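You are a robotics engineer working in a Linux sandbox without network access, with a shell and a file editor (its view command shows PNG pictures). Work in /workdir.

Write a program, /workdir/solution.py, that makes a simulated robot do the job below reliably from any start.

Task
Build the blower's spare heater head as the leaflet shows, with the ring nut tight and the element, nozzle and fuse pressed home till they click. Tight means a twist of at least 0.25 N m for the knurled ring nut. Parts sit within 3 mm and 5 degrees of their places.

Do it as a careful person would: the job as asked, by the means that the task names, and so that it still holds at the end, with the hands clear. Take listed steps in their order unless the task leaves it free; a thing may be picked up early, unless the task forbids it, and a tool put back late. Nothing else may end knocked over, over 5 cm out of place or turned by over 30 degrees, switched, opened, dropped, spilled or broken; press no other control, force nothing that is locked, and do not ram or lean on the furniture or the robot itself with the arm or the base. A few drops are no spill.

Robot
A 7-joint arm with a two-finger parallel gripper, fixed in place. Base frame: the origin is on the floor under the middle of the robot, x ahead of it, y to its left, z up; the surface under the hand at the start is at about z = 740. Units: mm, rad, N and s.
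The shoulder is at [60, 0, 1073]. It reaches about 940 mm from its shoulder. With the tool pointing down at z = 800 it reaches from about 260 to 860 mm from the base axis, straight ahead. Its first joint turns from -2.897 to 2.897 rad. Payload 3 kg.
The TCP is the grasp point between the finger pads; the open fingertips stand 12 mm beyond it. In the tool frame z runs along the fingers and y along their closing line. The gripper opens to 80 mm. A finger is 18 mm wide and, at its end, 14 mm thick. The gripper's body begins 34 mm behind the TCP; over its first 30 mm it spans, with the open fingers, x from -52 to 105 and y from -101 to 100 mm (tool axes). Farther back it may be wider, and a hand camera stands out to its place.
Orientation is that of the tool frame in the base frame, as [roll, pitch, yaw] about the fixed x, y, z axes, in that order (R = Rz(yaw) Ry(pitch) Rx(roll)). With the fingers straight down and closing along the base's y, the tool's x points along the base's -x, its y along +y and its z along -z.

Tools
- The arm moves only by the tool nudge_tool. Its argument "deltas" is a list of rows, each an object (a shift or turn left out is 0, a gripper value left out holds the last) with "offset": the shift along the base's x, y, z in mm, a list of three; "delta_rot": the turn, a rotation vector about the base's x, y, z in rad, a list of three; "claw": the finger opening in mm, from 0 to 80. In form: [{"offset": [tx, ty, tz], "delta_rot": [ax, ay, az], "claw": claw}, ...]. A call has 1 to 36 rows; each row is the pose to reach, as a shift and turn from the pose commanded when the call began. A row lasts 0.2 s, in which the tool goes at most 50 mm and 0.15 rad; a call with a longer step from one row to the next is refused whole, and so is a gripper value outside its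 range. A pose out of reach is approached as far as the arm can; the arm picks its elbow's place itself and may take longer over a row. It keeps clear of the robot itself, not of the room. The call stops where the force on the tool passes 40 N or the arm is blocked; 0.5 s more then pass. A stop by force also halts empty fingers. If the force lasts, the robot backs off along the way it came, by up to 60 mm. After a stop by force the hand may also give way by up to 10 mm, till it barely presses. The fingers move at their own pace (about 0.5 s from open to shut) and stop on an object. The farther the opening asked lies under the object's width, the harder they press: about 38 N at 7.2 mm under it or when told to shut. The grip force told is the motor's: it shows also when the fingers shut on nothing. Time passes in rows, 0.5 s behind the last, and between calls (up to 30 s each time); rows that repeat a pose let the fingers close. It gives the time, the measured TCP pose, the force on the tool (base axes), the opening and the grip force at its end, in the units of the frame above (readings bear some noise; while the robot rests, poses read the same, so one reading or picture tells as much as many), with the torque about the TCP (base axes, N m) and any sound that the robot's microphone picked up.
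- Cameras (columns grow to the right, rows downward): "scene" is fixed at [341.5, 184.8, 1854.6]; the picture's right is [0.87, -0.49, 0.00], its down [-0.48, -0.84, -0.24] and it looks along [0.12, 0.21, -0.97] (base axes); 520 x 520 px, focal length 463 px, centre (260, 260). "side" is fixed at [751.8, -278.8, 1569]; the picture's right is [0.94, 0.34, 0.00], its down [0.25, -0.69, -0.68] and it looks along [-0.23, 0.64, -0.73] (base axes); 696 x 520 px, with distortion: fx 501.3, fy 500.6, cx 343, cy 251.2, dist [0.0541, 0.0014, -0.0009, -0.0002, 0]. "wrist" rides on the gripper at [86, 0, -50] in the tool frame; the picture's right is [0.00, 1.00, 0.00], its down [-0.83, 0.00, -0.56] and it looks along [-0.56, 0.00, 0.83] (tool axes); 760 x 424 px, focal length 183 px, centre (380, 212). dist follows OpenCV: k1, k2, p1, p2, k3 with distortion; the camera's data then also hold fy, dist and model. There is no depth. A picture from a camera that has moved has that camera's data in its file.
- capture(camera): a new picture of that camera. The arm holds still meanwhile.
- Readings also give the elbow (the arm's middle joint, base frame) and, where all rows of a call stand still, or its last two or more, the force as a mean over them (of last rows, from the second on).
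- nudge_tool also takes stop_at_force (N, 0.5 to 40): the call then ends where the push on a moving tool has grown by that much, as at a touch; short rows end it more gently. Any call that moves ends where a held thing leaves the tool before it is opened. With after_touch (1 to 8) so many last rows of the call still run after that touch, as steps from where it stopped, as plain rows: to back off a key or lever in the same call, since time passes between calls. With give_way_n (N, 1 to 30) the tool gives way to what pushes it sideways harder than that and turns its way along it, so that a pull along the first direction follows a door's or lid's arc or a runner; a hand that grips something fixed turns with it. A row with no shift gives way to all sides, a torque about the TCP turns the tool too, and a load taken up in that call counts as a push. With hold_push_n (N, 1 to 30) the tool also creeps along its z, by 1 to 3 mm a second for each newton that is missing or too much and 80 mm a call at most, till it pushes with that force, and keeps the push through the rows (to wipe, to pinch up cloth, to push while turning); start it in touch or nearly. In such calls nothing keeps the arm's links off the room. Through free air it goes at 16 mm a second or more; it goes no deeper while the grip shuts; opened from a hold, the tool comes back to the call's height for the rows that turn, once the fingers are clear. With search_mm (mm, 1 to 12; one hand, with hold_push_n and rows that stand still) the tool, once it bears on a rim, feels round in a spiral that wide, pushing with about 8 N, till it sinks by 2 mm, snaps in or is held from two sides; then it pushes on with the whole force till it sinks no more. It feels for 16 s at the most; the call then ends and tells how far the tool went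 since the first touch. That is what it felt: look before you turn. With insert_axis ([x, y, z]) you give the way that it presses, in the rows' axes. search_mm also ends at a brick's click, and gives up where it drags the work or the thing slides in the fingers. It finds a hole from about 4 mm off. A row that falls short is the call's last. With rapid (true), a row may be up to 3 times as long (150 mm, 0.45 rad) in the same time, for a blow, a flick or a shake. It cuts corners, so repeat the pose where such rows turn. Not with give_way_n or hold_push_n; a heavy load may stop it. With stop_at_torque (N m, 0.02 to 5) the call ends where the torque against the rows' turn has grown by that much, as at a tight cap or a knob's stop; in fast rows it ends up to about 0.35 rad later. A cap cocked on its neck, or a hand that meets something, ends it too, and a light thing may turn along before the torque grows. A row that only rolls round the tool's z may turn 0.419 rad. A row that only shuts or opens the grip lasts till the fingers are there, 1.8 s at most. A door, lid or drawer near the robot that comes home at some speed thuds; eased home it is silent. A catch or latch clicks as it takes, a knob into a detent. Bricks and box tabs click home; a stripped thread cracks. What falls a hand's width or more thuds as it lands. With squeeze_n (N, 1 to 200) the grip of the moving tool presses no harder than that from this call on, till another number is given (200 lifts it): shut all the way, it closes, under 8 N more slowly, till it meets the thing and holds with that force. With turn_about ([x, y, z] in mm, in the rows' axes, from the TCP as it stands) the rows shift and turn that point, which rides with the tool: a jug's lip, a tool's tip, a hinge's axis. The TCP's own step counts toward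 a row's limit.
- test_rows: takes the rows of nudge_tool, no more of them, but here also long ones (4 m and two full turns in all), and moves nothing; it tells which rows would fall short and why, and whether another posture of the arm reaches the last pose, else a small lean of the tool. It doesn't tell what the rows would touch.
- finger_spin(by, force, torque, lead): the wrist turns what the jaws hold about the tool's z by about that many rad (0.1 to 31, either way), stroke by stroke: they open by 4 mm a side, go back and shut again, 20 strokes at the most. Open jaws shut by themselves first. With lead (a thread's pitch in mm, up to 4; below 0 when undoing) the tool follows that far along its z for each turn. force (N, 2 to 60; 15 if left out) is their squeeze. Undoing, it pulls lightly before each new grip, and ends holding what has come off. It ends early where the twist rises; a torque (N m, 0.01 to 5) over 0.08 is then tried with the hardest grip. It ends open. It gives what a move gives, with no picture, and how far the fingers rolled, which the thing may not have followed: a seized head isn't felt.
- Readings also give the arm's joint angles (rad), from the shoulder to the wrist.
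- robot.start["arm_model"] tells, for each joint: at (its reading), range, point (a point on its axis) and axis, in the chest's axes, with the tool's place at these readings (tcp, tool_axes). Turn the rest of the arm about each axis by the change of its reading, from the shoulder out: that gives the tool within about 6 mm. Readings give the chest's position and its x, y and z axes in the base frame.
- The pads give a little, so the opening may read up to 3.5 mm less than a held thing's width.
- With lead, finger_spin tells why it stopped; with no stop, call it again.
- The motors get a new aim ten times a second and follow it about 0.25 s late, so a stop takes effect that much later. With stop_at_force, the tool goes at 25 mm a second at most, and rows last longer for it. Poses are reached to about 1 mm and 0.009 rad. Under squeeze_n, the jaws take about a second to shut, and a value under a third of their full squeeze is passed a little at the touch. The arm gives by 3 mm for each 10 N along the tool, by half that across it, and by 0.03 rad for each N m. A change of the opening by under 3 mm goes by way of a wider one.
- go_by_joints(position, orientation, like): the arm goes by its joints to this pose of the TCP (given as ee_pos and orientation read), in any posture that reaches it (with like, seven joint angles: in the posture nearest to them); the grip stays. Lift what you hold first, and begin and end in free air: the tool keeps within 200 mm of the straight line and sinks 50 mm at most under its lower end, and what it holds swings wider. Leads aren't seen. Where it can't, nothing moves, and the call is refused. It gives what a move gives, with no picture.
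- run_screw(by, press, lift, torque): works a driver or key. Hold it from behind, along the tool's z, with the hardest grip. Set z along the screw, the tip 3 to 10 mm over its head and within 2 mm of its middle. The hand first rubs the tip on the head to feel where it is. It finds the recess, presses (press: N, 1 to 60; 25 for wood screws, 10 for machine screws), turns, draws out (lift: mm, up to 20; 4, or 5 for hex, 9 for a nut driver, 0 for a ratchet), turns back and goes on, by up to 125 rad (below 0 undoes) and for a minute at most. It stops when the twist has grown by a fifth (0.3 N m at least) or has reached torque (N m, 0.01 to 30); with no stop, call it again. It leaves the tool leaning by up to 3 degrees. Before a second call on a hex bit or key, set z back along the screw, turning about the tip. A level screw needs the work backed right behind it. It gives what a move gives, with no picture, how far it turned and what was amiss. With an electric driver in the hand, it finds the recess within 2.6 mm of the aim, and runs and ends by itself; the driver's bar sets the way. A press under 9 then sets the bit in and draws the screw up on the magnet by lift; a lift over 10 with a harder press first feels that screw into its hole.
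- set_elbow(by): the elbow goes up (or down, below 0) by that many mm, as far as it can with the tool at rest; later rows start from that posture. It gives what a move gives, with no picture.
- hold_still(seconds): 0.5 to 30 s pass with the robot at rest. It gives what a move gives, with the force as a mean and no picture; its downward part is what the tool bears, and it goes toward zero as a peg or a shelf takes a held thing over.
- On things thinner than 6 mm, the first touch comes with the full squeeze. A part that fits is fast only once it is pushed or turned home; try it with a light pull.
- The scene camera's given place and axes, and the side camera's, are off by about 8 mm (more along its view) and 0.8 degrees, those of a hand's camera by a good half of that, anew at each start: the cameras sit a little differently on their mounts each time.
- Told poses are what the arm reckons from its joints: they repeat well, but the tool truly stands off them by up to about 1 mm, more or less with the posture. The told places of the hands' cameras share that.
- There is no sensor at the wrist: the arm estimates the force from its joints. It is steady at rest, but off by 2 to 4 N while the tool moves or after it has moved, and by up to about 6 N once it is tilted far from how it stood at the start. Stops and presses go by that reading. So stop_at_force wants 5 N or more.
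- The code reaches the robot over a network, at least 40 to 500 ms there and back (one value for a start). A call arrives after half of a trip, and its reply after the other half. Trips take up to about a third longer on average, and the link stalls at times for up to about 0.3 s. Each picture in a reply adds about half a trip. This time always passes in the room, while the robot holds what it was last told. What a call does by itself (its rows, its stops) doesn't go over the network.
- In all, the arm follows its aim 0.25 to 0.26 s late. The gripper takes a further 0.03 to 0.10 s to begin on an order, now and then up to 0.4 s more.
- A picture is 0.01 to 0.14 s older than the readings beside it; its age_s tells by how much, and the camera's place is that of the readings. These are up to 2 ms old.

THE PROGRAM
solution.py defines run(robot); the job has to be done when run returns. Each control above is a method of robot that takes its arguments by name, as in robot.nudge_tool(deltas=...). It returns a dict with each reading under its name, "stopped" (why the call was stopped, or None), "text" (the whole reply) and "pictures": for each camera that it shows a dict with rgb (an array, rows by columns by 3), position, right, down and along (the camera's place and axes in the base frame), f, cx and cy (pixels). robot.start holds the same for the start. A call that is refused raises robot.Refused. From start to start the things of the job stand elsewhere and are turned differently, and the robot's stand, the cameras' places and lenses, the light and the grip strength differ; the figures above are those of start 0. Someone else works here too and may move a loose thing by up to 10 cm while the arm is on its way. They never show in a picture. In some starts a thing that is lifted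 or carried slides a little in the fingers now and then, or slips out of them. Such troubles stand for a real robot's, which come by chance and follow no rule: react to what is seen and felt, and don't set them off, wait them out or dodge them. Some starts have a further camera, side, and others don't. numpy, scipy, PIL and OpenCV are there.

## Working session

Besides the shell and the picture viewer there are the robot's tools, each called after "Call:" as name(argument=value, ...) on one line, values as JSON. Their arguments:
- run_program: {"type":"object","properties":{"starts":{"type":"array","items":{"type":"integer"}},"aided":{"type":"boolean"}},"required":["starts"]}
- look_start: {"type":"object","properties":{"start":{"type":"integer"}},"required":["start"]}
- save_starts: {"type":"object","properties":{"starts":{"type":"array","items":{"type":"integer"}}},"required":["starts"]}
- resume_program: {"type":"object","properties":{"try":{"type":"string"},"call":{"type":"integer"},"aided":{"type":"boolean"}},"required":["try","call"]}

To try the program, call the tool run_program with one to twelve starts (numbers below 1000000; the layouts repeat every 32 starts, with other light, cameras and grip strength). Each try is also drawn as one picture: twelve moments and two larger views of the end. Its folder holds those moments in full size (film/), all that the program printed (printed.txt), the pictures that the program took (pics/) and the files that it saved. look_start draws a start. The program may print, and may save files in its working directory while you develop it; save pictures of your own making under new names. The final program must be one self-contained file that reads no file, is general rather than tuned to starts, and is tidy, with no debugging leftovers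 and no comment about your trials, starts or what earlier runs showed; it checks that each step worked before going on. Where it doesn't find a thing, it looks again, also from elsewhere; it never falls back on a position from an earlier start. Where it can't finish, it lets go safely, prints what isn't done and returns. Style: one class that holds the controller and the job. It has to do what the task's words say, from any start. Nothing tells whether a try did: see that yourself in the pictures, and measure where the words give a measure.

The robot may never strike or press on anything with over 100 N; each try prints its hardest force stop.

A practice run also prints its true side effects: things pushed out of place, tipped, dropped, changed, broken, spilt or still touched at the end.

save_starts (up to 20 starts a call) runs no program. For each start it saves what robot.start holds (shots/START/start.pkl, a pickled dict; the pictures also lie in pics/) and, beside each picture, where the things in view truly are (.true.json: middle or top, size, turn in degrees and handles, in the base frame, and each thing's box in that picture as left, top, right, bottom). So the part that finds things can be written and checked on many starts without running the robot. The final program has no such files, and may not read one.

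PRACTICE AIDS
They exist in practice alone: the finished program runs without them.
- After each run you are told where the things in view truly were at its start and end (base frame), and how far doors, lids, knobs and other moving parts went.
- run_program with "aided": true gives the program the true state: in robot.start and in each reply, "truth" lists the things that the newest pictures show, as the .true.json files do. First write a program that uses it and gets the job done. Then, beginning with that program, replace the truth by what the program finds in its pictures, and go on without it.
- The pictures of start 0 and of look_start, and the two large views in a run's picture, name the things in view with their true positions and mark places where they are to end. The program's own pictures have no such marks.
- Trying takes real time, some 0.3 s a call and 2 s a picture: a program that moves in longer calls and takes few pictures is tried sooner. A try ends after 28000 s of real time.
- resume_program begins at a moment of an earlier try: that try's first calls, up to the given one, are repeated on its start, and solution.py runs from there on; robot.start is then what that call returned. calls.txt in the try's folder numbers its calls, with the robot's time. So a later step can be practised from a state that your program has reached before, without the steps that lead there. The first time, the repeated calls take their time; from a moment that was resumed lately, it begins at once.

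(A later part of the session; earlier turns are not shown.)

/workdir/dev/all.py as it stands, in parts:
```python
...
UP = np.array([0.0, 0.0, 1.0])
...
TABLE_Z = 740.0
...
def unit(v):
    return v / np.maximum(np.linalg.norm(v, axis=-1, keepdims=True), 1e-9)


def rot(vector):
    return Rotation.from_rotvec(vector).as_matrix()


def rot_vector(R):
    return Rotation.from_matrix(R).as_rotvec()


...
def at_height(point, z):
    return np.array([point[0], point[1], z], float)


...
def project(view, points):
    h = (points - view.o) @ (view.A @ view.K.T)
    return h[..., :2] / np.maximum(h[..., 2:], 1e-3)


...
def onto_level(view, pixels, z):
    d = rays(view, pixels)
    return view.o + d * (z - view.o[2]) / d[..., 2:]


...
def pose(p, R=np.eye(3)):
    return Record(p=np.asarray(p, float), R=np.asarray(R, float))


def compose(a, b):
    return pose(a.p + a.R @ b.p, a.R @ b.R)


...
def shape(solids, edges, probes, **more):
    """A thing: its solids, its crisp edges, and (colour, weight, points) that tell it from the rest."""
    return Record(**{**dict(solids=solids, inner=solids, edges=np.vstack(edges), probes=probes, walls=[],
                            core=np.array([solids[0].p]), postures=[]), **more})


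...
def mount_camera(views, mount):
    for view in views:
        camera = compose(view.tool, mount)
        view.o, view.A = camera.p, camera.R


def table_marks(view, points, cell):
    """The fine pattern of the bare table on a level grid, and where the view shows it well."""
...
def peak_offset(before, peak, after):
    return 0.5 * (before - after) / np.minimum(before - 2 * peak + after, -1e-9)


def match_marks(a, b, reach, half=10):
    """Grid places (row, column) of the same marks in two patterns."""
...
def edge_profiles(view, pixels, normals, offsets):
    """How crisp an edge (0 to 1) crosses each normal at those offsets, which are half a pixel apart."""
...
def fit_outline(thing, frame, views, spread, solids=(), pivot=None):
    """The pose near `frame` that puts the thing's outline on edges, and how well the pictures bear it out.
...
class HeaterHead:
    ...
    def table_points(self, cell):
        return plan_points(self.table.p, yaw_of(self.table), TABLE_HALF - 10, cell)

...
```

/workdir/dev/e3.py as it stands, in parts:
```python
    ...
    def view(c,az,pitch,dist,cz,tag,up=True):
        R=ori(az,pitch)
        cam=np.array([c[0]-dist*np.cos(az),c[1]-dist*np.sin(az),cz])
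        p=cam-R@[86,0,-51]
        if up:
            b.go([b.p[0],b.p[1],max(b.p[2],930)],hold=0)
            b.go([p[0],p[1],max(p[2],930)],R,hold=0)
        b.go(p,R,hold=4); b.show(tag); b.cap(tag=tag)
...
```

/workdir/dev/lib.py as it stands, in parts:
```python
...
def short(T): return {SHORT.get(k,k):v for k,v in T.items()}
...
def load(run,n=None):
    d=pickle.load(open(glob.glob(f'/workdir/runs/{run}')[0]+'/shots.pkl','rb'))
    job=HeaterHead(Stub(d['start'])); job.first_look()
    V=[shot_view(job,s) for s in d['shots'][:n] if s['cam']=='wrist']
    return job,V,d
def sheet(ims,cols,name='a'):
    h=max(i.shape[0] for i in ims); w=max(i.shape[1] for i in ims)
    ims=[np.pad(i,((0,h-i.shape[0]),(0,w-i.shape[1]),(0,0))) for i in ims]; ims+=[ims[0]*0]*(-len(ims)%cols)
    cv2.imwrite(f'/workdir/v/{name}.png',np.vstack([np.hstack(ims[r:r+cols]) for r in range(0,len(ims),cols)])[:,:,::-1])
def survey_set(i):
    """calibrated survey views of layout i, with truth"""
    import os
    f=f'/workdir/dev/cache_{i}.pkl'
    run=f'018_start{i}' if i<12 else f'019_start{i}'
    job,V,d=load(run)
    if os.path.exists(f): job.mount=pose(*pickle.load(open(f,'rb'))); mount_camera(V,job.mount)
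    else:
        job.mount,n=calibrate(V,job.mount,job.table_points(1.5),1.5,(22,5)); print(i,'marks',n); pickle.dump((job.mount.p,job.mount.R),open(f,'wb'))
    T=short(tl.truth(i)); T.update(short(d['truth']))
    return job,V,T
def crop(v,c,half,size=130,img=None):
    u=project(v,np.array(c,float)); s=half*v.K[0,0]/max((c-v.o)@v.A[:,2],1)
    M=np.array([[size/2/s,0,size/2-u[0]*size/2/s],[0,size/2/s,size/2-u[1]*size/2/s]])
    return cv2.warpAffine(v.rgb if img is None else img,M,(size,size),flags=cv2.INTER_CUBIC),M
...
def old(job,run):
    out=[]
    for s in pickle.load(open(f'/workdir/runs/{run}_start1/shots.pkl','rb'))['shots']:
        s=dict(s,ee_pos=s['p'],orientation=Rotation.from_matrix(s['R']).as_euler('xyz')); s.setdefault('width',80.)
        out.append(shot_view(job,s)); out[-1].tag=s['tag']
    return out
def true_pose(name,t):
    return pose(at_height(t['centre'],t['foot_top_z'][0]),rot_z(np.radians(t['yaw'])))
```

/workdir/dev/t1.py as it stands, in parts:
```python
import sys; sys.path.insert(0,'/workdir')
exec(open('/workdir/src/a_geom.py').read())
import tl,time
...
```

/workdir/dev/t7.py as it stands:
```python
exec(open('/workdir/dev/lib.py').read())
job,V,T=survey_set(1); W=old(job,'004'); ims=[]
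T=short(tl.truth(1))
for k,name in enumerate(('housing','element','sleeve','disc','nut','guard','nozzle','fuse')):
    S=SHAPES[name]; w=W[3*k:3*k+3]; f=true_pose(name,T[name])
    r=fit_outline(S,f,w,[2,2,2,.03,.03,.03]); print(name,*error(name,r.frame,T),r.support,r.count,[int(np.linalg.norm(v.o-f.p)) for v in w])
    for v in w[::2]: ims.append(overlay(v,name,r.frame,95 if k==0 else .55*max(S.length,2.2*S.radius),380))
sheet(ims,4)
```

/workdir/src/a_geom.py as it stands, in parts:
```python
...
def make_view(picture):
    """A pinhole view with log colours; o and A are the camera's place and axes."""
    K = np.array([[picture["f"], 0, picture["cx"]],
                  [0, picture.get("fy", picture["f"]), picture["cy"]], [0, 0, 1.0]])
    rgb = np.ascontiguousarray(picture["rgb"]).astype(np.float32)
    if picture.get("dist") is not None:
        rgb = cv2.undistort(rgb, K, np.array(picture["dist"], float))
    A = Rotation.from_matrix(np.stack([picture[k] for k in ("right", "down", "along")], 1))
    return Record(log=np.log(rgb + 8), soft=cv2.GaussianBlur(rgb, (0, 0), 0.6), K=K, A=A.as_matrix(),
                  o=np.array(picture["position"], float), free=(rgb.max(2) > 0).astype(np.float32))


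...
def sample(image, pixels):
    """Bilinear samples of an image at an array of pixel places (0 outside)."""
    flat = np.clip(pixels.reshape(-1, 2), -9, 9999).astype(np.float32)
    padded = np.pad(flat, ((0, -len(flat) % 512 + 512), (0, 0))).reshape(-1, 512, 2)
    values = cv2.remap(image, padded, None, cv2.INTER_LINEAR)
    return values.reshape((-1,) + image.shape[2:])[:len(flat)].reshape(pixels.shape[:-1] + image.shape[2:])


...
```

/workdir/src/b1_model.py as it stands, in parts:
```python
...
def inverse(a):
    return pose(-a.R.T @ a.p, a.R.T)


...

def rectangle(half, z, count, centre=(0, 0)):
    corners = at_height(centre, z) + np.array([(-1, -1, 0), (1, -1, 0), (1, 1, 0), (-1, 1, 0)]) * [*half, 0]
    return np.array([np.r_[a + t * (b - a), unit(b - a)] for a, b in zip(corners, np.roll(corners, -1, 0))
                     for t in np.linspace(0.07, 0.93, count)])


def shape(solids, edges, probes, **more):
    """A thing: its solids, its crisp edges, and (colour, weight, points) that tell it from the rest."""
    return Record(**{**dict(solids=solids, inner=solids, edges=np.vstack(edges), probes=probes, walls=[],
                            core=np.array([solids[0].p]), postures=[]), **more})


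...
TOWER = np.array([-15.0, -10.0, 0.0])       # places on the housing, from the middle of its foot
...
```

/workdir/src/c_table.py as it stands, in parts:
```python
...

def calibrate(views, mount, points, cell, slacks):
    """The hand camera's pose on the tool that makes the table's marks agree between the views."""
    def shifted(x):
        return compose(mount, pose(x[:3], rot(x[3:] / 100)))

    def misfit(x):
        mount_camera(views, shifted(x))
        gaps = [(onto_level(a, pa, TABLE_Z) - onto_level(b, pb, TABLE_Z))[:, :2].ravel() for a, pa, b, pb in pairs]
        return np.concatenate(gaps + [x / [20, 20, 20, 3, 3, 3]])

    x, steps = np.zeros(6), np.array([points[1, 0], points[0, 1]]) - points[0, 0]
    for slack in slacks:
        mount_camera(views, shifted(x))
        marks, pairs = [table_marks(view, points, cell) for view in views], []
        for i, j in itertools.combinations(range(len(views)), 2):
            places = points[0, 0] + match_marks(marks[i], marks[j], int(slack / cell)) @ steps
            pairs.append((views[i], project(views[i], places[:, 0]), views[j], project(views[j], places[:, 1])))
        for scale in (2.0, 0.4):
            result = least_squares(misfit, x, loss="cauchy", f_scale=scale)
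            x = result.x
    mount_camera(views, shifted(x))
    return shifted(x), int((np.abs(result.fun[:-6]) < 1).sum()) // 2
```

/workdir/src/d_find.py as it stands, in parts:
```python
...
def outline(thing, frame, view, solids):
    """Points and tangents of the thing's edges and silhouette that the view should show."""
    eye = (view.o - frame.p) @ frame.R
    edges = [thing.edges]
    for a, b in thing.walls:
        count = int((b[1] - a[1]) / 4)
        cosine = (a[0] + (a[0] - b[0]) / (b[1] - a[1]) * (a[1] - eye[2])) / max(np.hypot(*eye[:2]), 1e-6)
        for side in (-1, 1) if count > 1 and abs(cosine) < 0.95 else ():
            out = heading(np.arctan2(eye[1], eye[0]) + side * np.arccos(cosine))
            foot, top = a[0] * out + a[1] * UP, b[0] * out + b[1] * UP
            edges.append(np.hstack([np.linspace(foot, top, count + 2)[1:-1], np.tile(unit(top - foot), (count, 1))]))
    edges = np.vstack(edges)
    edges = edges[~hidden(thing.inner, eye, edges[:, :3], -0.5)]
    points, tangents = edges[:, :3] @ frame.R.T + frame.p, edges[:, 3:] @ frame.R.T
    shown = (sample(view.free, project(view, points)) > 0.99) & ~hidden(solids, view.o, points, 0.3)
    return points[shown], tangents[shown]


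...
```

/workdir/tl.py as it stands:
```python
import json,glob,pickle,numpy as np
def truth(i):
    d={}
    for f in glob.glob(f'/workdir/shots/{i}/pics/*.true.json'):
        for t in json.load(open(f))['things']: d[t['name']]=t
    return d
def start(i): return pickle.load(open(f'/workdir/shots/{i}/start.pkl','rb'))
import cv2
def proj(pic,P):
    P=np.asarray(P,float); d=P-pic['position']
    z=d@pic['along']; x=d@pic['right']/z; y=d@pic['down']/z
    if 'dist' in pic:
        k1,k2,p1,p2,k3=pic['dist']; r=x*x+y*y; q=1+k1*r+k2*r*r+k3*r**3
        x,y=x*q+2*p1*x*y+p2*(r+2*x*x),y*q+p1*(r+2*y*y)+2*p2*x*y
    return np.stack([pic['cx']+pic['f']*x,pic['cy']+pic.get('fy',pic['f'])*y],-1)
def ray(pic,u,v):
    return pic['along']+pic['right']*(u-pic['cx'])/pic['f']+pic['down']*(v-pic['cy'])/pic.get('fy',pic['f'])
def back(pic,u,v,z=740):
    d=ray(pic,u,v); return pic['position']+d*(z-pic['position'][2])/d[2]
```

View /workdir/v/a.png

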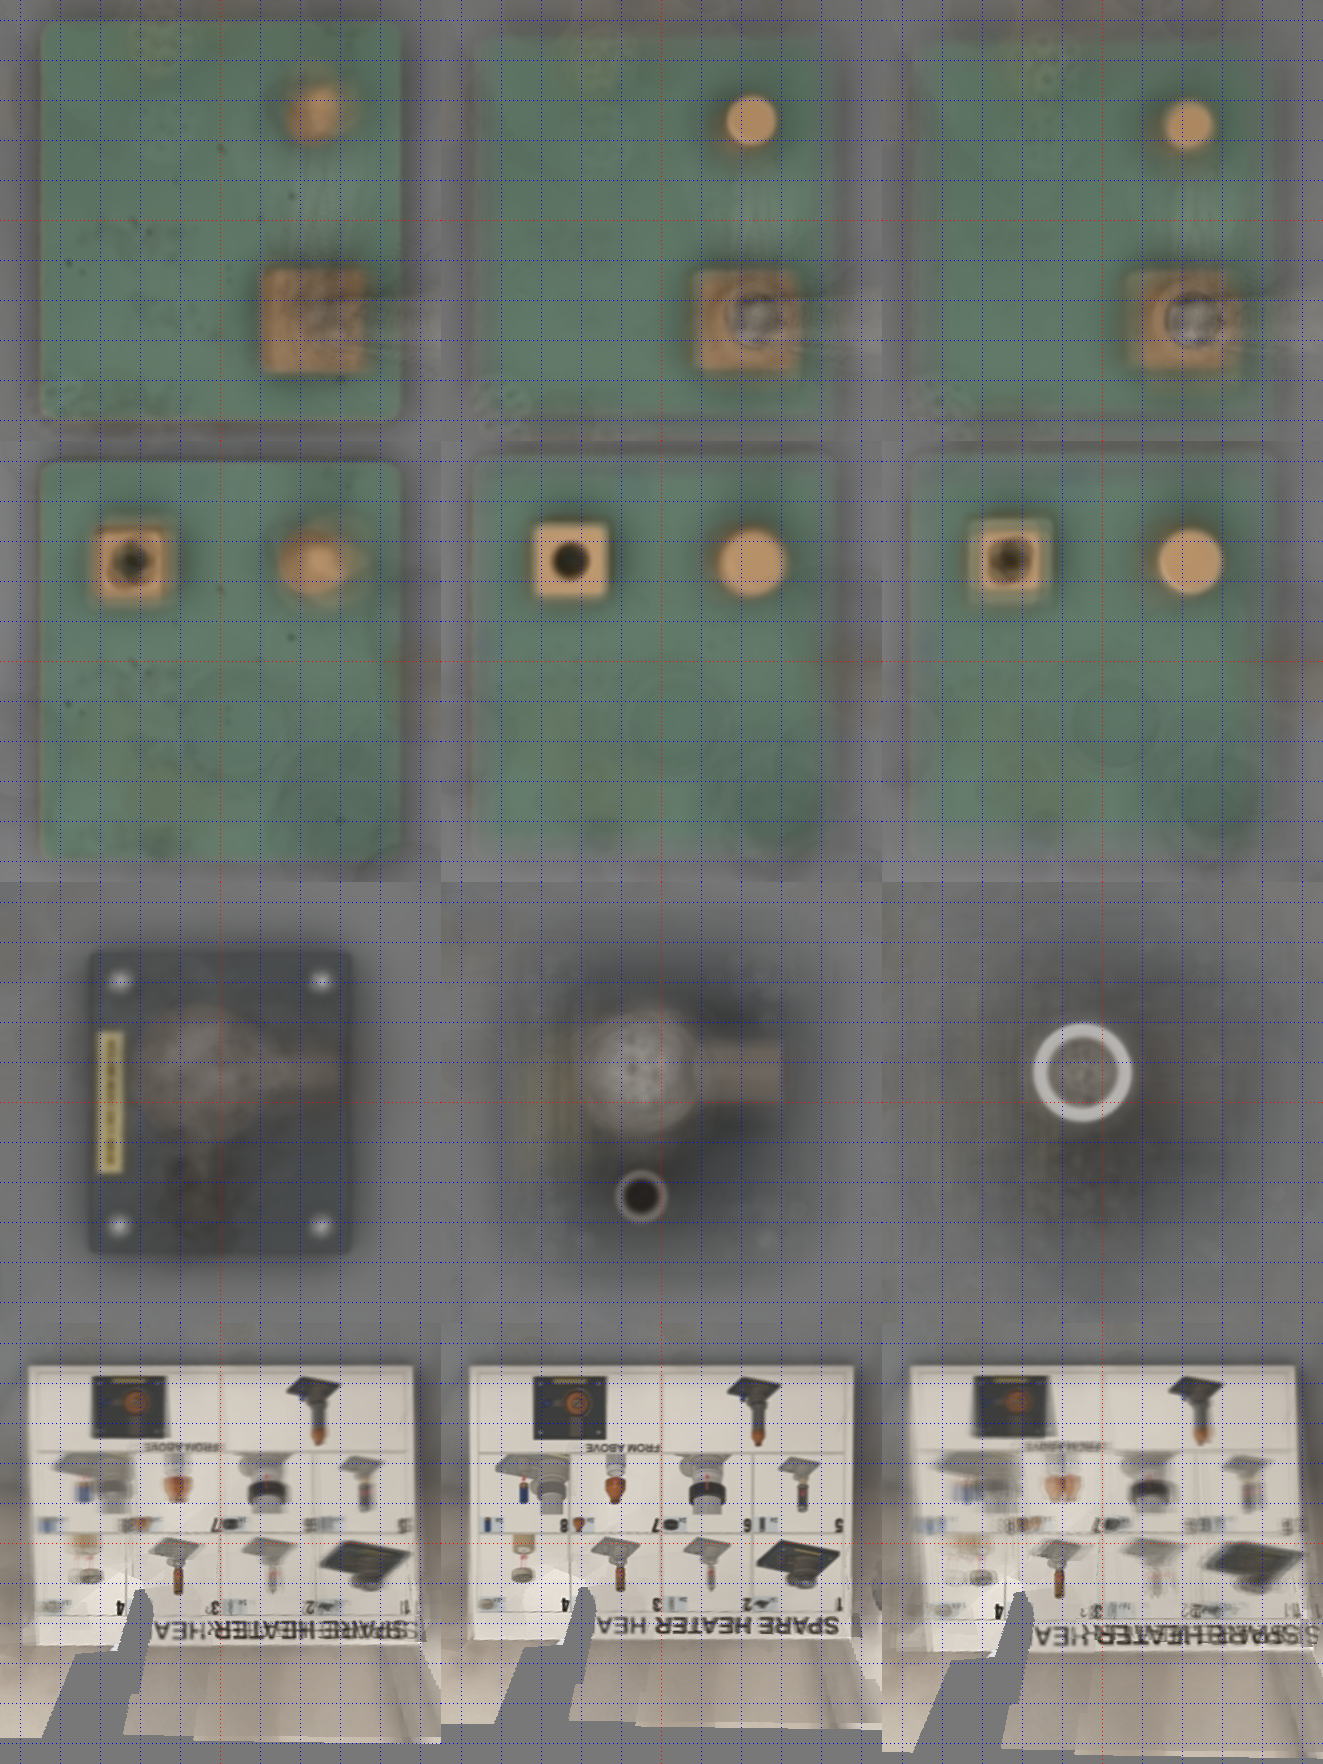

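```bash
cd /workdir; sed -i "s/s.setdefault('width',80.)/s['width']=s.get('width') or 80./" dev/lib.py; python3 dev/t7.py
```

```text
housing [-1.29  1.02  1.01] -0.15228965617228082 0.5259698130841501 629 [180, 187, 180]
element [-2.33  0.57 -2.73] 0.5162543460859531 0.5238890602635766 315 [208, 219, 209]
sleeve [-0.76  1.3   1.28] 0.30523674806359624 0.5592331024541287 378 [184, 192, 185]
disc [-1.09  1.15 -0.43] 0.12072535846769415 0.6269082236134546 177 [133, 125, 133]
nut [-0.05  1.26  0.55] 2.0098271389731224 0.5377763319194804 324 [140, 139, 140]
guard [0.64 1.81 0.81] 0.31209568726894854 0.5669123772630569 482 [212, 223, 212]
nozzle [1.18 1.49 0.94] 0.6134184278494139 0.552687243813195 222 [156, 159, 157]
fuse [0.23 0.79 1.41] 1.1396508879319935 0.5117038766510574 139 [147, 147, 147]
```

View /workdir/v/a.png

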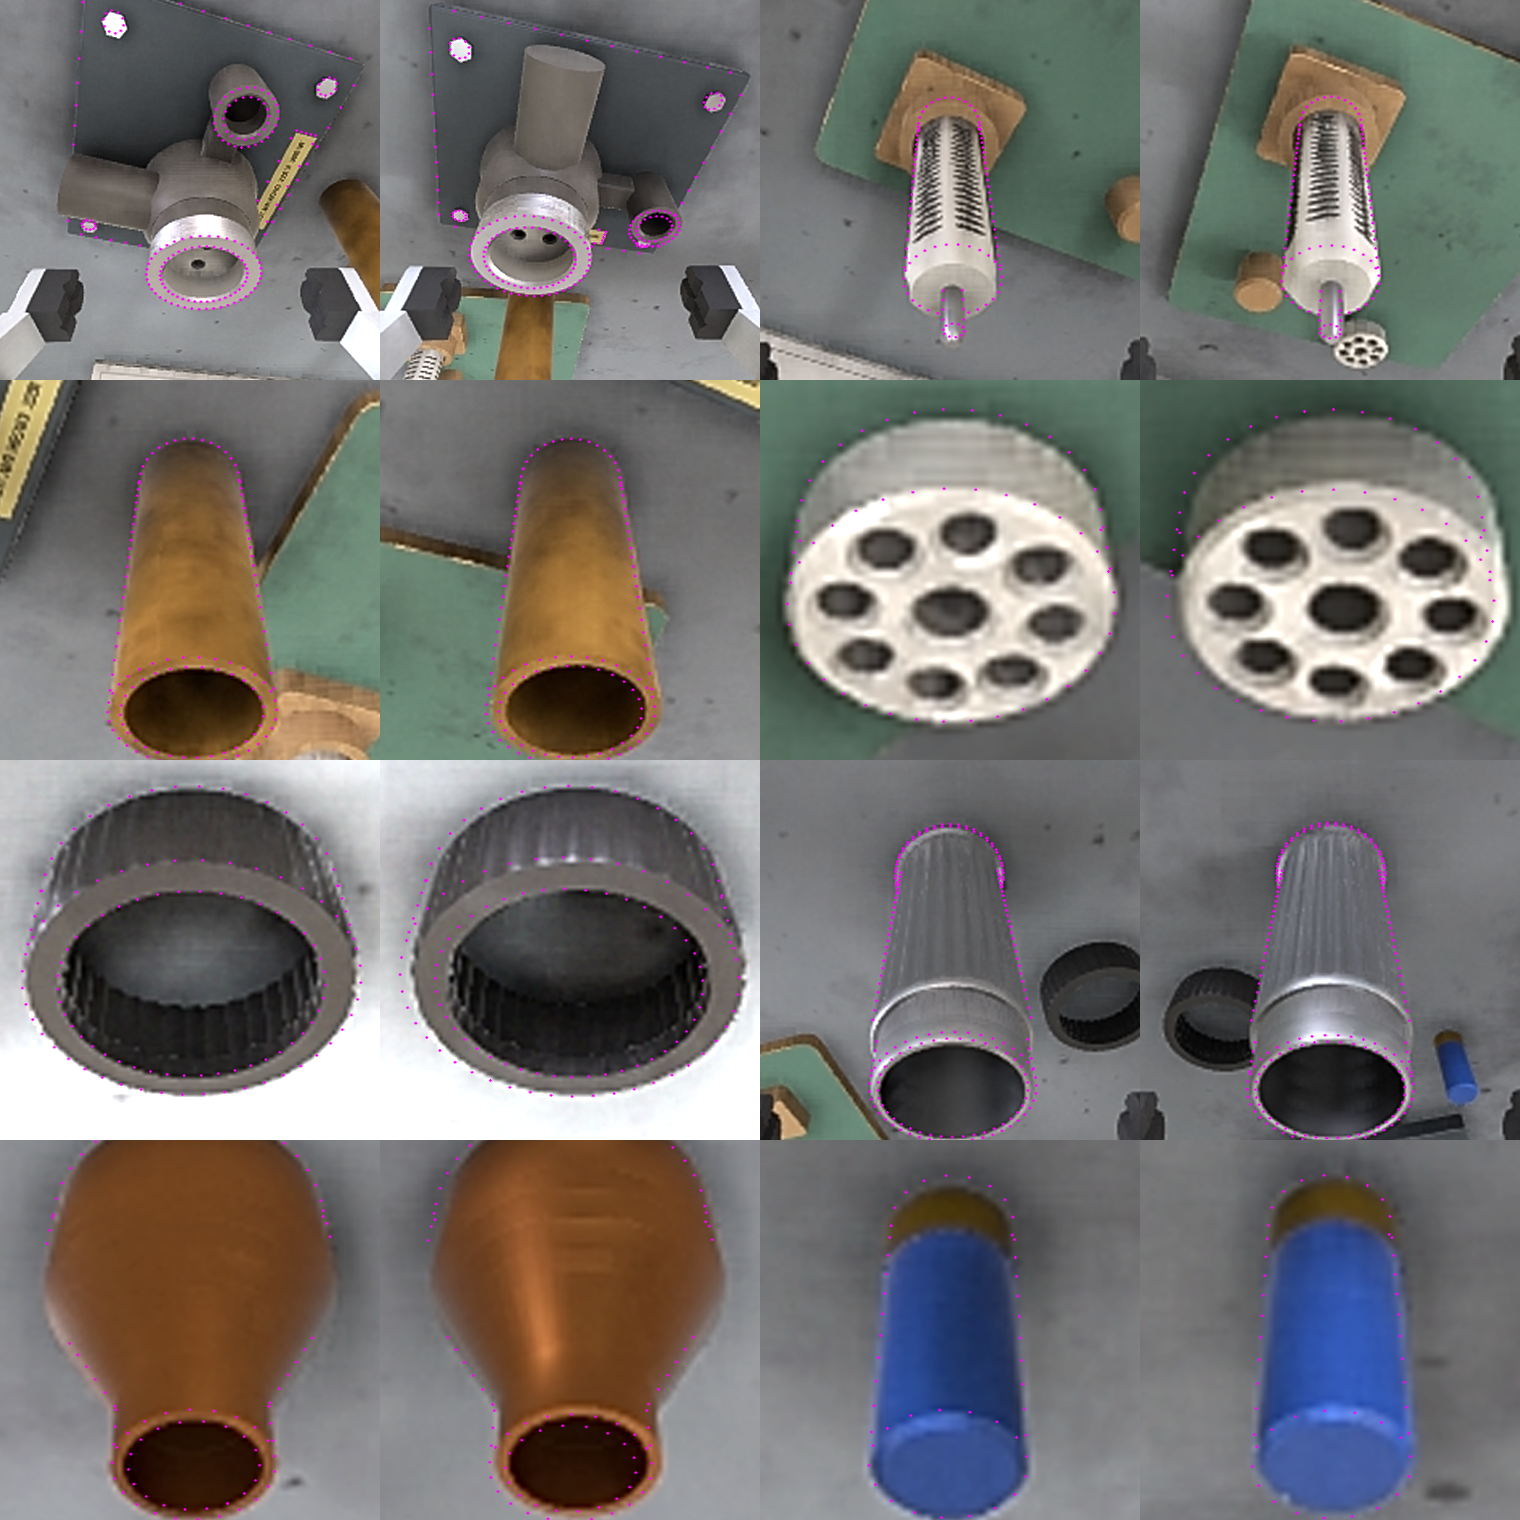

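```bash
cd /workdir; cat > dev/t8.py <<'E'
exec(open('/workdir/dev/lib.py').read())
job,V,T=survey_set(1); W=old(job,'004'); T=short(tl.truth(1)); m1=job.mount
print({k:v for k,v in job.robot.start['pictures']['wrist'].items() if k!='rgb'})
ALL=V+W[:3]+W[9:15]+W[18:]
pts=job.table_points(1.0); steps=np.array([pts[1,0],pts[0,1]])-pts[0,0]
marks=[table_marks(v,pts,1.0) for v in ALL]; pairs=[]
for i,j in itertools.combinations(range(len(ALL)),2):
    if (marks[i][1]&marks[j][1]).sum()<500: continue
    pl=pts[0,0]+match_marks(marks[i],marks[j],5,14)@steps
    if len(pl): pairs.append((i,project(ALL[i],pl[:,0]),j,project(ALL[j],pl[:,1])))
print(len(pairs),sum(len(p[1]) for p in pairs))
K0=ALL[0].K.copy()
def solve(sel,free):
    def f(y):
        x=np.zeros(11); x[free]=y
        mount_camera(ALL,compose(m1,pose(x[:3],rot(x[3:6]/100))))
        for v in ALL: v.K=K0+[[x[8],0,x[6]],[0,x[8],x[7]],[0,0,0]]
        def und(p):
            q=(p-K0[:2,2])/K0[0,0]; return K0[:2,2]+K0[0,0]*q*(1+x[10]/100*(q*q).sum(1,keepdims=True))
        return np.concatenate([(onto_level(ALL[i],und(a),740+x[9])-onto_level(ALL[j],und(b),740+x[9]))[:,:2].ravel() for i,a,j,b in pairs if sel(i,j)])
    r=least_squares(f,np.zeros(len(free)),loss='cauchy',f_scale=.3); x=np.zeros(11); x[free]=r.x
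    m=compose(m1,pose(x[:3],rot(x[3:6]/100))); print(m.p,x[3:],'tcp in cam',-m.p@m.R,'med',np.median(abs(r.fun)).round(3),len(r.fun)//2)
b=list(range(6))
for nm,sel in (('survey',lambda i,j:j<8),('close',lambda i,j:i>=8),('all',lambda i,j:True)):
    print(nm)
    for free in (b,b+[6,7],b+[9],b+[6,7,8,9,10]): solve(sel,free)
E
python3 dev/t8.py
```

```text
{'position': array([ 329.8,  101.9, 1093.5]), 'right': array([0., 1., 0.]), 'down': array([ 0.83, -0.  ,  0.56]), 'along': array([ 0.56,  0.  , -0.83]), 'f': 183.3, 'cx': 380.0, 'cy': 212.0, 'age_s': 0.106}
110 2056
survey
[ 90.11  -0.45 -55.48] [-0.06  0.01 -0.01  0.    0.    0.    0.    0.  ] tcp in cam [ 0.18 43.06 96.66] med 0.278 874
[ 90.28  -1.14 -55.32] [-0.06  0.01  0.02 -0.35 -0.11  0.    0.    0.  ] tcp in cam [ 0.88 43.29 96.63] med 0.291 874
[ 90.01  -0.47 -55.06] [-0.07  0.01  0.    0.    0.    0.   -0.47  0.  ] tcp in cam [ 0.2  43.22 96.26] med 0.276 874
[ 89.79  -1.16 -54.18] [-0.03  0.01  0.02 -0.34 -0.22 -0.37 -0.41  0.05] tcp in cam [ 0.9  43.57 95.4 ] med 0.276 874
close
[ 90.2   -1.01 -54.32] [-0.06 -0.22 -0.04  0.    0.    0.    0.    0.  ] tcp in cam [ 0.94 43.8  95.75] med 0.314 232
[ 90.33  -0.74 -54.12] [ 0.06 -0.14 -0.01  0.55 -0.5   0.    0.    0.  ] tcp in cam [ 0.62 44.14 95.61] med 0.282 232
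[ 90.18  -1.08 -60.26] [-0.05 -0.2  -0.04  0.    0.    0.    5.96  0.  ] tcp in cam [  1.    40.44 100.64] med 0.311 232
[ 90.84  -0.91 -63.22] [-0.15 -0.19 -0.01  0.3  -0.    1.27  8.16 -0.04] tcp in cam [  0.82  39.21 103.5 ] med 0.293 232
all
[ 90.43  -1.37 -54.92] [-0.15  0.14  0.05  0.    0.    0.    0.    0.  ] tcp in cam [ 1.   43.57 96.42] med 0.37 2056
[ 90.45  -1.62 -54.6 ] [ 0.04 -0.02  0.05 -0.51 -0.5   0.    0.    0.  ] tcp in cam [ 1.4  43.94 96.09] med 0.329 2056
[ 90.4   -1.37 -55.35] [-0.11  0.14  0.05  0.    0.    0.    0.42  0.  ] tcp in cam [ 1.   43.33 96.74] med 0.367 2056
[ 90.29  -1.61 -54.05] [-0.02  0.01  0.05 -0.47 -0.45 -0.2  -0.27  0.04] tcp in cam [ 1.36 44.07 95.57] med 0.327 2056
```

```bash
cd /workdir; python3 - <<'E'
s=open('/workdir/src/a_geom.py').read()
s=s.replace('''picture["cx"]],''','''picture["cx"] - 0.5],''').replace('''picture["cy"]], [0''','''picture["cy"] - 0.5], [0''')
open('/workdir/src/a_geom.py','w').write(s)
E
rm dev/cache_*.pkl; cat > dev/t9.py <<'E'
exec(open('/workdir/dev/lib.py').read())
D=[]
for i in range(22):
    job,V,T=survey_set(i); D.append((job.mount.p,job.mount.R,V[0].K,np.array([v.rgb for v in V]),job.robot.start['width']))
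pickle.dump(D,open('/tmp/fing.pkl','wb'))
print(np.array([d[0] for d in D]).mean(0),np.array([d[0] for d in D]).std(0),[d[4] for d in D])
E
python3 dev/t9.py | tail -1; cat > dev/t10.py <<'E'
exec(open('/workdir/dev/lib.py').read())
D=pickle.load(open('/tmp/fing.pkl','rb')); ims=[]
for x in (0,9):
    z,y=np.meshgrid(np.arange(25,-40,-.1),np.arange(28,103,.1),indexing='ij'); acc=0
    for p,R,K,I,w in D:
        cam=Record(o=p,A=R,K=K); m=np.median(I,0).astype(np.float32)
        for s in (-1,1): acc=acc+sample(m,project(cam,np.stack([x+0*y,s*y,z],-1)))/44
    im=np.clip(255*(acc/200)**.6,0,255).astype(np.uint8).copy()
    for k in range(20,750,100): im[::5,k]=(255,0,0); cv2.putText(im,str(28+k//10),(k+2,12),0,.4,(255,255,0))
    for k in range(50,650,100): im[k,::5]=(255,0,0); cv2.putText(im,str(25-k//10),(2,k-2),0,.4,(255,255,0))
    ims.append(im)
sheet(ims,2)
E
python3 dev/t10.py
```

```text
[ 86.56   0.67 -51.36] [3.38 3.2  4.33] [80.1, 80.0, 80.0, 80.0, 80.0, 80.0, 79.9, 80.0, 79.9, 79.9, 80.0, 80.0, 80.0, 80.0, 80.0, 79.9, 79.9, 80.0, 79.9, 80.0, 79.9, 80.1]
```

View /workdir/v/a.png

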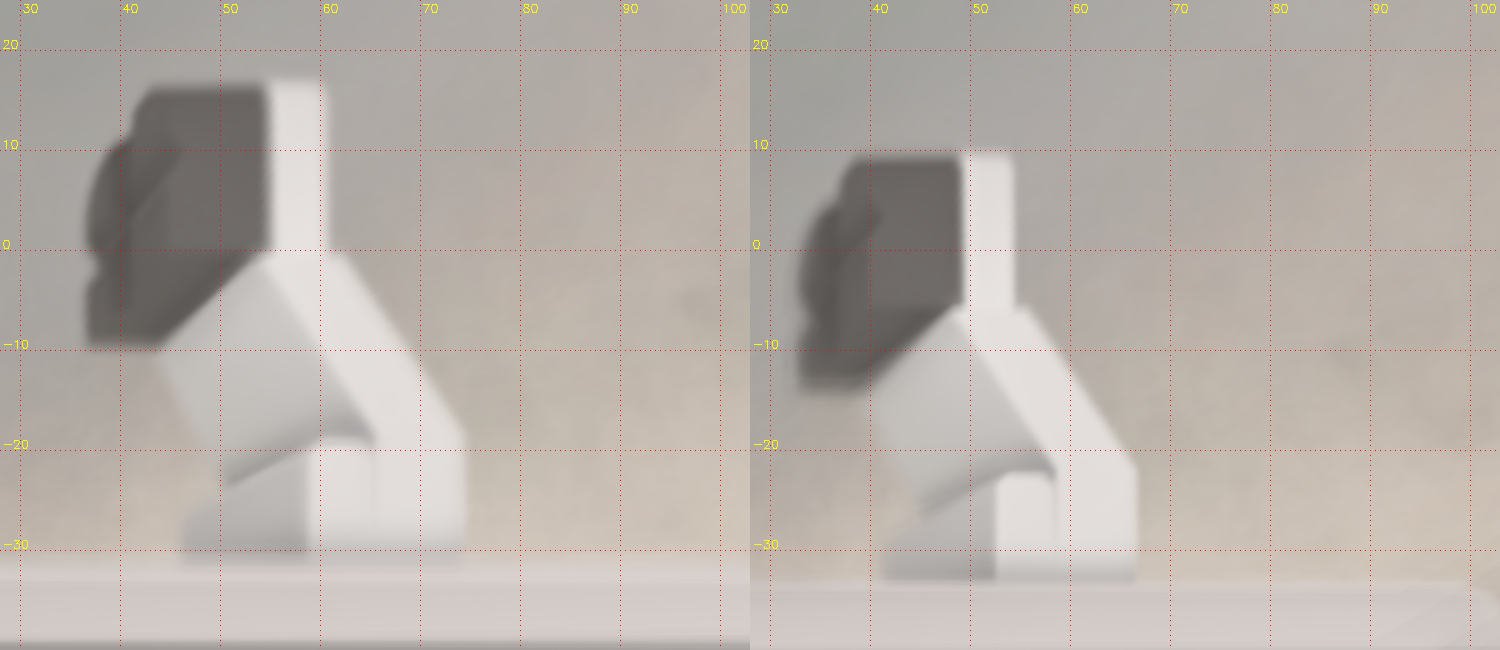

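```bash
cd /workdir; cat > dev/t11.py <<'E'
exec(open('/workdir/dev/lib.py').read())
D=pickle.load(open('/tmp/fing.pkl','rb'))
SEG=np.array([[(8.8,40.5,9.4),(8.8,47,9.4)],[(8.8,49.2,-4),(8.8,49.2,7.5)],[(8.8,54.4,-4),(8.8,54.4,7.5)],[(9.3,57.5,-8.5),(10.3,64,-19.5)],
 [(6.5,48.5,-6),(-6.5,48.5,-6)],[(-8.8,42,-5.7),(-8.8,46.5,-5.7)],[(10.5,65.3,-24),(10.5,65.3,-30)]],float)
def segs(S): 
    return np.vstack([np.hstack([np.linspace(a,b,7),np.tile(unit(b-a),(7,1))])*([1,s,1]*2) for a,b in S for s in (-1,1)])
def pseudo(p,R,K,I):
    return [Record(o=p,A=R,K=K,soft=cv2.GaussianBlur(im.astype(np.float32),(0,0),.6),free=np.ones(im.shape[:2],np.float32)) for im in I]
PV=[pseudo(*d[:4]) for d in D]
def resid(V,f,a,b,s):
    P=np.linspace(a,b,7)*[1,s,1]; t=unit(P[-1]-P[0]); v=V[0]; Pw=P@f.R.T+f.p; px=project(v,Pw); n=unit(project(v,Pw+f.R@t)-px)[:,::-1]*[1,-1]
    d=unit(np.cross(t,P.mean(0)-v.o)); 
    if abs(t[0])<.5: d=unit(np.cross(t,[1.,0,0]))
    g=((project(v,Pw+.1*d)-px)*n).sum(1).mean()/.1; off=np.arange(-3,3.1,.5)
    pr=sum(edge_profiles(w,px,n,off).mean(0) for w in V); k=np.clip(pr.argmax(),1,len(off)-2)
    return (off[k]+.5*peak_offset(*pr[k-1:k+2]))/g*d*[1,s,1]
F=[pose([0,0,0]) for _ in D]
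for it in range(4):
    for k,(a,b) in enumerate(SEG):
        r=np.array([resid(V,f,a,b,s) for V,f in zip(PV,F) for s in (-1,1)]); SEG[k]+=np.median(r,0)
        if it==3: print(SEG[k].ravel(),r.std(0))
    S=Record(edges=segs(SEG),walls=[],inner=[],core=np.zeros((1,3)))
    Rs=[fit_outline(S,pose([0,0,0]),V,[1.5,1.5,1.5,.001,.001,.001]) for V in PV]; F=[r.frame for r in Rs]
    m=np.median([f.p for f in F],0)*[1,0,1]; SEG+=m; F=[pose(f.p-m,f.R) for f in F]
P=np.array([f.p for f in F]); print(P.T, P.std(0),np.array([r.support for r in Rs]))
E
python3 dev/t11.py
```

```text
[ 8.78 40.5   9.61  8.78 47.    9.61] [0.   0.   0.13]
[ 8.78 49.38 -3.97  8.78 49.38  7.53] [0.   0.05 0.  ]
[ 8.78 54.36 -3.97  8.78 54.36  7.53] [0.   0.05 0.  ]
[  9.28  57.08  -8.71  10.28  63.58 -19.71] [0.   0.04 0.03]
[ 6.48 48.19 -5.65 -6.52 48.19 -5.65] [0.   0.03 0.03]
[-8.82 42.   -5.42 -8.82 46.5  -5.42] [0.   0.   0.09]
[ 10.48  65.19 -23.97  10.48  65.19 -29.97] [0.   0.06 0.  ]
[[-0.17 -0.01  0.06  0.18 -0.15 -0.07  0.01 -0.28 -0.09  0.38  0.16 -0.02 -0.02  0.38  0.19  0.53  0.15  0.21  0.27 -0.39 -0.03 -0.46]
 [ 0.4   0.57 -0.03 -0.19 -0.29 -0.19  0.09 -0.55 -0.62  0.02 -0.07  0.1  -0.06 -0.18  0.15 -0.09  0.21 -0.18  0.03  0.21 -0.14  0.31]
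 [-0.05 -0.76  0.39 -0.12  0.07 -0.5  -0.33  0.19  0.1  -0.09  0.24  0.29 -0.24  0.83  0.15  0.16 -0.37  0.05 -0.84  1.66 -0.13 -0.35]] [0.24 0.27 0.52] [0.76 0.76 0.75 0.72 0.75 0.77 0.78 0.73 0.72 0.74 0.75 0.75 0.72 0.74 0.76 0.81 0.75 0.8  0.79 0.76 0.73 0.77]
```

```bash
cd /workdir; python3 - <<'E'
s=open('/workdir/src/c_table.py').read()
a=s.index('def calibrate(')
s=s[:a]+'''def align_by_marks(views, mount, points, slack, give):
    """The hand camera's pose on the tool that makes the table's marks agree between the views."""
    def shifted(x):
        return compose(pose(x[:3], rot(x[3:] / 100)), mount)

    def misfit(x):
        mount_camera(views, shifted(x))
        gaps = [(onto_level(a, pa, TABLE_Z) - onto_level(b, pb, TABLE_Z))[:, :2].ravel() for a, pa, b, pb in pairs]
        return np.concatenate(gaps + [x / np.repeat([give, 3], 3)])

    steps = np.array([points[1, 0], points[0, 1]]) - points[0, 0]
    cell, x, pairs = np.linalg.norm(steps[0]), np.zeros(6), []
    mount_camera(views, mount)
    marks = [table_marks(view, points, cell) for view in views]
    for i, j in itertools.combinations(range(len(views)), 2):
        places = points[0, 0] + match_marks(marks[i], marks[j], int(slack / cell)) @ steps
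        pairs.append((views[i], project(views[i], places[:, 0]), views[j], project(views[j], places[:, 1])))
    for scale in (2.0, 0.4):
        x = least_squares(misfit, x, loss="cauchy", f_scale=scale).x
    return shifted(x)


def align_by_fingers(views, mount):
    """The hand camera's place on the tool that puts the wide open fingers where the views show them."""
    lines = np.array([[(8.78, 40.5, 9.61), (8.78, 47, 9.61)], [(8.78, 49.38, -4), (8.78, 49.38, 7.5)],
                      [(8.78, 54.36, -4), (8.78, 54.36, 7.5)], [(9.28, 57.08, -8.71), (10.28, 63.58, -19.71)],
                      [(6.5, 48.19, -5.65), (-6.5, 48.19, -5.65)], [(-8.82, 42, -5.42), (-8.82, 46.5, -5.42)],
                      [(10.48, 65.19, -24), (10.48, 65.19, -30)]])
    fingers = Record(edges=np.vstack([segment(a * [1, side, 1], b * [1, side, 1], 7) for a, b in lines for side in (-1, 1)]),
                     walls=[], inner=[], core=np.zeros((1, 3)))
    views = [Record(o=mount.p, A=mount.R, K=view.K, soft=view.soft, free=np.ones_like(view.free)) for view in views]
    fit = fit_outline(fingers, pose(np.zeros(3)), views, [1.5, 1.5, 1.5, 1e-4, 1e-4, 1e-4])
    return compose(inverse(fit.frame), mount) if fit.support > 0.5 else mount


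def calibrate(views, mount, points):
    for slack, give in ((22, 20.0), (5, 20.0), (5, 0.002)):
        mount = align_by_marks(views, mount, points, slack, give)
        if slack < 10:
            mount = align_by_fingers(views, mount)
    mount_camera(views, mount)
    return mount
'''
s=s.replace('''        mount = align_by_marks(views, mount, points, slack, give)
        if slack < 10:
            mount = align_by_fingers(views, mount)
''','''        mount = align_by_fingers(views, align_by_marks(views, mount, points, slack, give))
''').replace('((22, 20.0), (5, 20.0), (5, 0.002))','((22, 20.0), (5, 0.01))')
open('/workdir/src/c_table.py','w').write(s)
s=open('/workdir/src/b1_model.py').read()
a=s.index('def rectangle('); b=s.index('def shape(')
s=s[:a]+'''def segment(a, b, count):
    return np.hstack([np.linspace(a, b, count), np.tile(unit(b - a), (count, 1))])


def rectangle(half, z, count, centre=(0, 0)):
    corners = at_height(centre, z) + np.array([(-1, -1, 0), (1, -1, 0), (1, 1, 0), (-1, 1, 0)]) * [*half, 0]
    return np.vstack([segment(a + 0.07 * (b - a), b + 0.07 * (a - b), count)
                      for a, b in zip(corners, np.roll(corners, -1, 0))])


'''+s[b:]
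open('/workdir/src/b1_model.py','w').write(s)
s=open('/workdir/src/d_find.py').read()
s=s.replace('''            foot, top = a[0] * out + a[1] * UP, b[0] * out + b[1] * UP
            edges.append(np.hstack([np.linspace(foot, top, count + 2)[1:-1], np.tile(unit(top - foot), (count, 1))]))
''','''            edges.append(segment(a[0] * out + a[1] * UP, b[0] * out + b[1] * UP, count + 2)[1:-1])
''')
open('/workdir/src/d_find.py','w').write(s)
s=open('/workdir/dev/lib.py').read()
s=s.replace("job.mount,n=calibrate(V,job.mount,job.table_points(1.5),1.5,(22,5)); print(i,'marks',n);","job.mount=calibrate(V,job.mount,job.table_points(1.5));")
open('/workdir/dev/lib.py','w').write(s)
E
rm dev/cache_*; python3 - <<'E'
exec(open('/workdir/dev/lib.py').read())
D=pickle.load(open('/tmp/fing.pkl','rb'))
e=[]
for i in range(22):
    job,V,T=survey_set(i); e.append(np.r_[job.mount.p-D[i][0],1000*rot_vector(job.mount.R@D[i][1].T)])
print(np.array(e).T.round(1))
E
python3 dev/t7.py
cat > dev/t12.py <<'E'
exec(open('/workdir/dev/lib.py').read())
job,V,T=survey_set(1); T=short(tl.truth(1)); A=old(job,'004'); B=old(job,'009'); C=old(job,'016')
H=true_pose('housing',T['housing']); seat=lambda z:pose(at_height(H.p+H.R@TOWER,z))
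ims=[]
e=np.array(T['element']['centre'])
for v,c,h in ((A[3],e+[0,0,45],25),(B[0],e+[0,0,40],35),(B[3],seat(900).p,28),(B[1],seat(830).p,45),(B[5],seat(925).p,45),(B[9],seat(925).p,40),(B[13],seat(925).p,55),(C[5],seat(950).p,55)):
    im=crop(v,c,h,380)[0]; ims.append(np.clip(im*1.25,0,255).astype(np.uint8))
sheet(ims,4)
E
python3 dev/t12.py
```

```text
[[ 0.2 -0.  -0.1 -0.2  0.1  0.1 -0.   0.3  0.1 -0.5 -0.2 -0.  -0.  -0.5 -0.2 -0.6 -0.2 -0.3 -0.3  0.4  0.   0.4]
 [-0.5 -0.7  0.   0.2  0.3  0.2 -0.1  0.6  0.7 -0.   0.1 -0.1  0.1  0.2 -0.2  0.1 -0.3  0.2 -0.1 -0.3  0.2 -0.3]
 [ 0.1  0.8 -0.4  0.1 -0.   0.5  0.3 -0.1 -0.1 -0.  -0.3 -0.3  0.2 -0.9 -0.2 -0.2  0.4 -0.1  0.8 -1.7  0.1  0.4]
 [-0.7 -1.2 -0.2  0.5  0.5  0.3 -0.2  0.9  1.1 -0.  -0.  -0.3  0.1  0.3 -0.2  0.2 -0.4  0.4 -0.1 -0.4  0.3  0. ]
 [-0.4  0.   0.2  0.5 -0.3 -0.1  0.1 -0.6 -0.1  1.1  0.4  0.1 -0.   1.1  0.7  0.   0.1  0.6  0.8  0.2 -0.  -0. ]
 [-0.1 -0.2  0.1  0.1 -0.   0.1  0.   0.2  0.2  0.   0.1 -0.1  0.1  0.1 -0.2  0.1 -0.2  0.1 -0.1 -0.2  0.1  0. ]]
housing [-0.58  0.27 -0.39] 0.21587345822597687 0.5705063922168154 627 [179, 186, 179]
element [-1.36  0.16 -3.82] 1.0371596819105882 0.5244993911974959 315 [207, 218, 208]
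sleeve [-0.28  0.43  0.07] 0.1574068208366892 0.6201928659683896 378 [183, 191, 184]
disc [-0.47  0.22 -1.54] 0.4240570883080102 0.7172930078647739 176 [132, 124, 132]
nut [-0.21  0.57 -0.59] 1.6841335849795596 0.6006602718838614 324 [139, 138, 139]
guard [ 0.6   0.88 -0.17] 0.4311538809648285 0.5615036973963736 482 [211, 222, 211]
nozzle [ 0.78  0.9  -0.39] 0.9773911578426268 0.6257043348197565 221 [155, 158, 156]
fuse [ 0.78 -0.23 -0.11] 0.9197039589910253 0.5649172866157953 139 [146, 146, 146]
```

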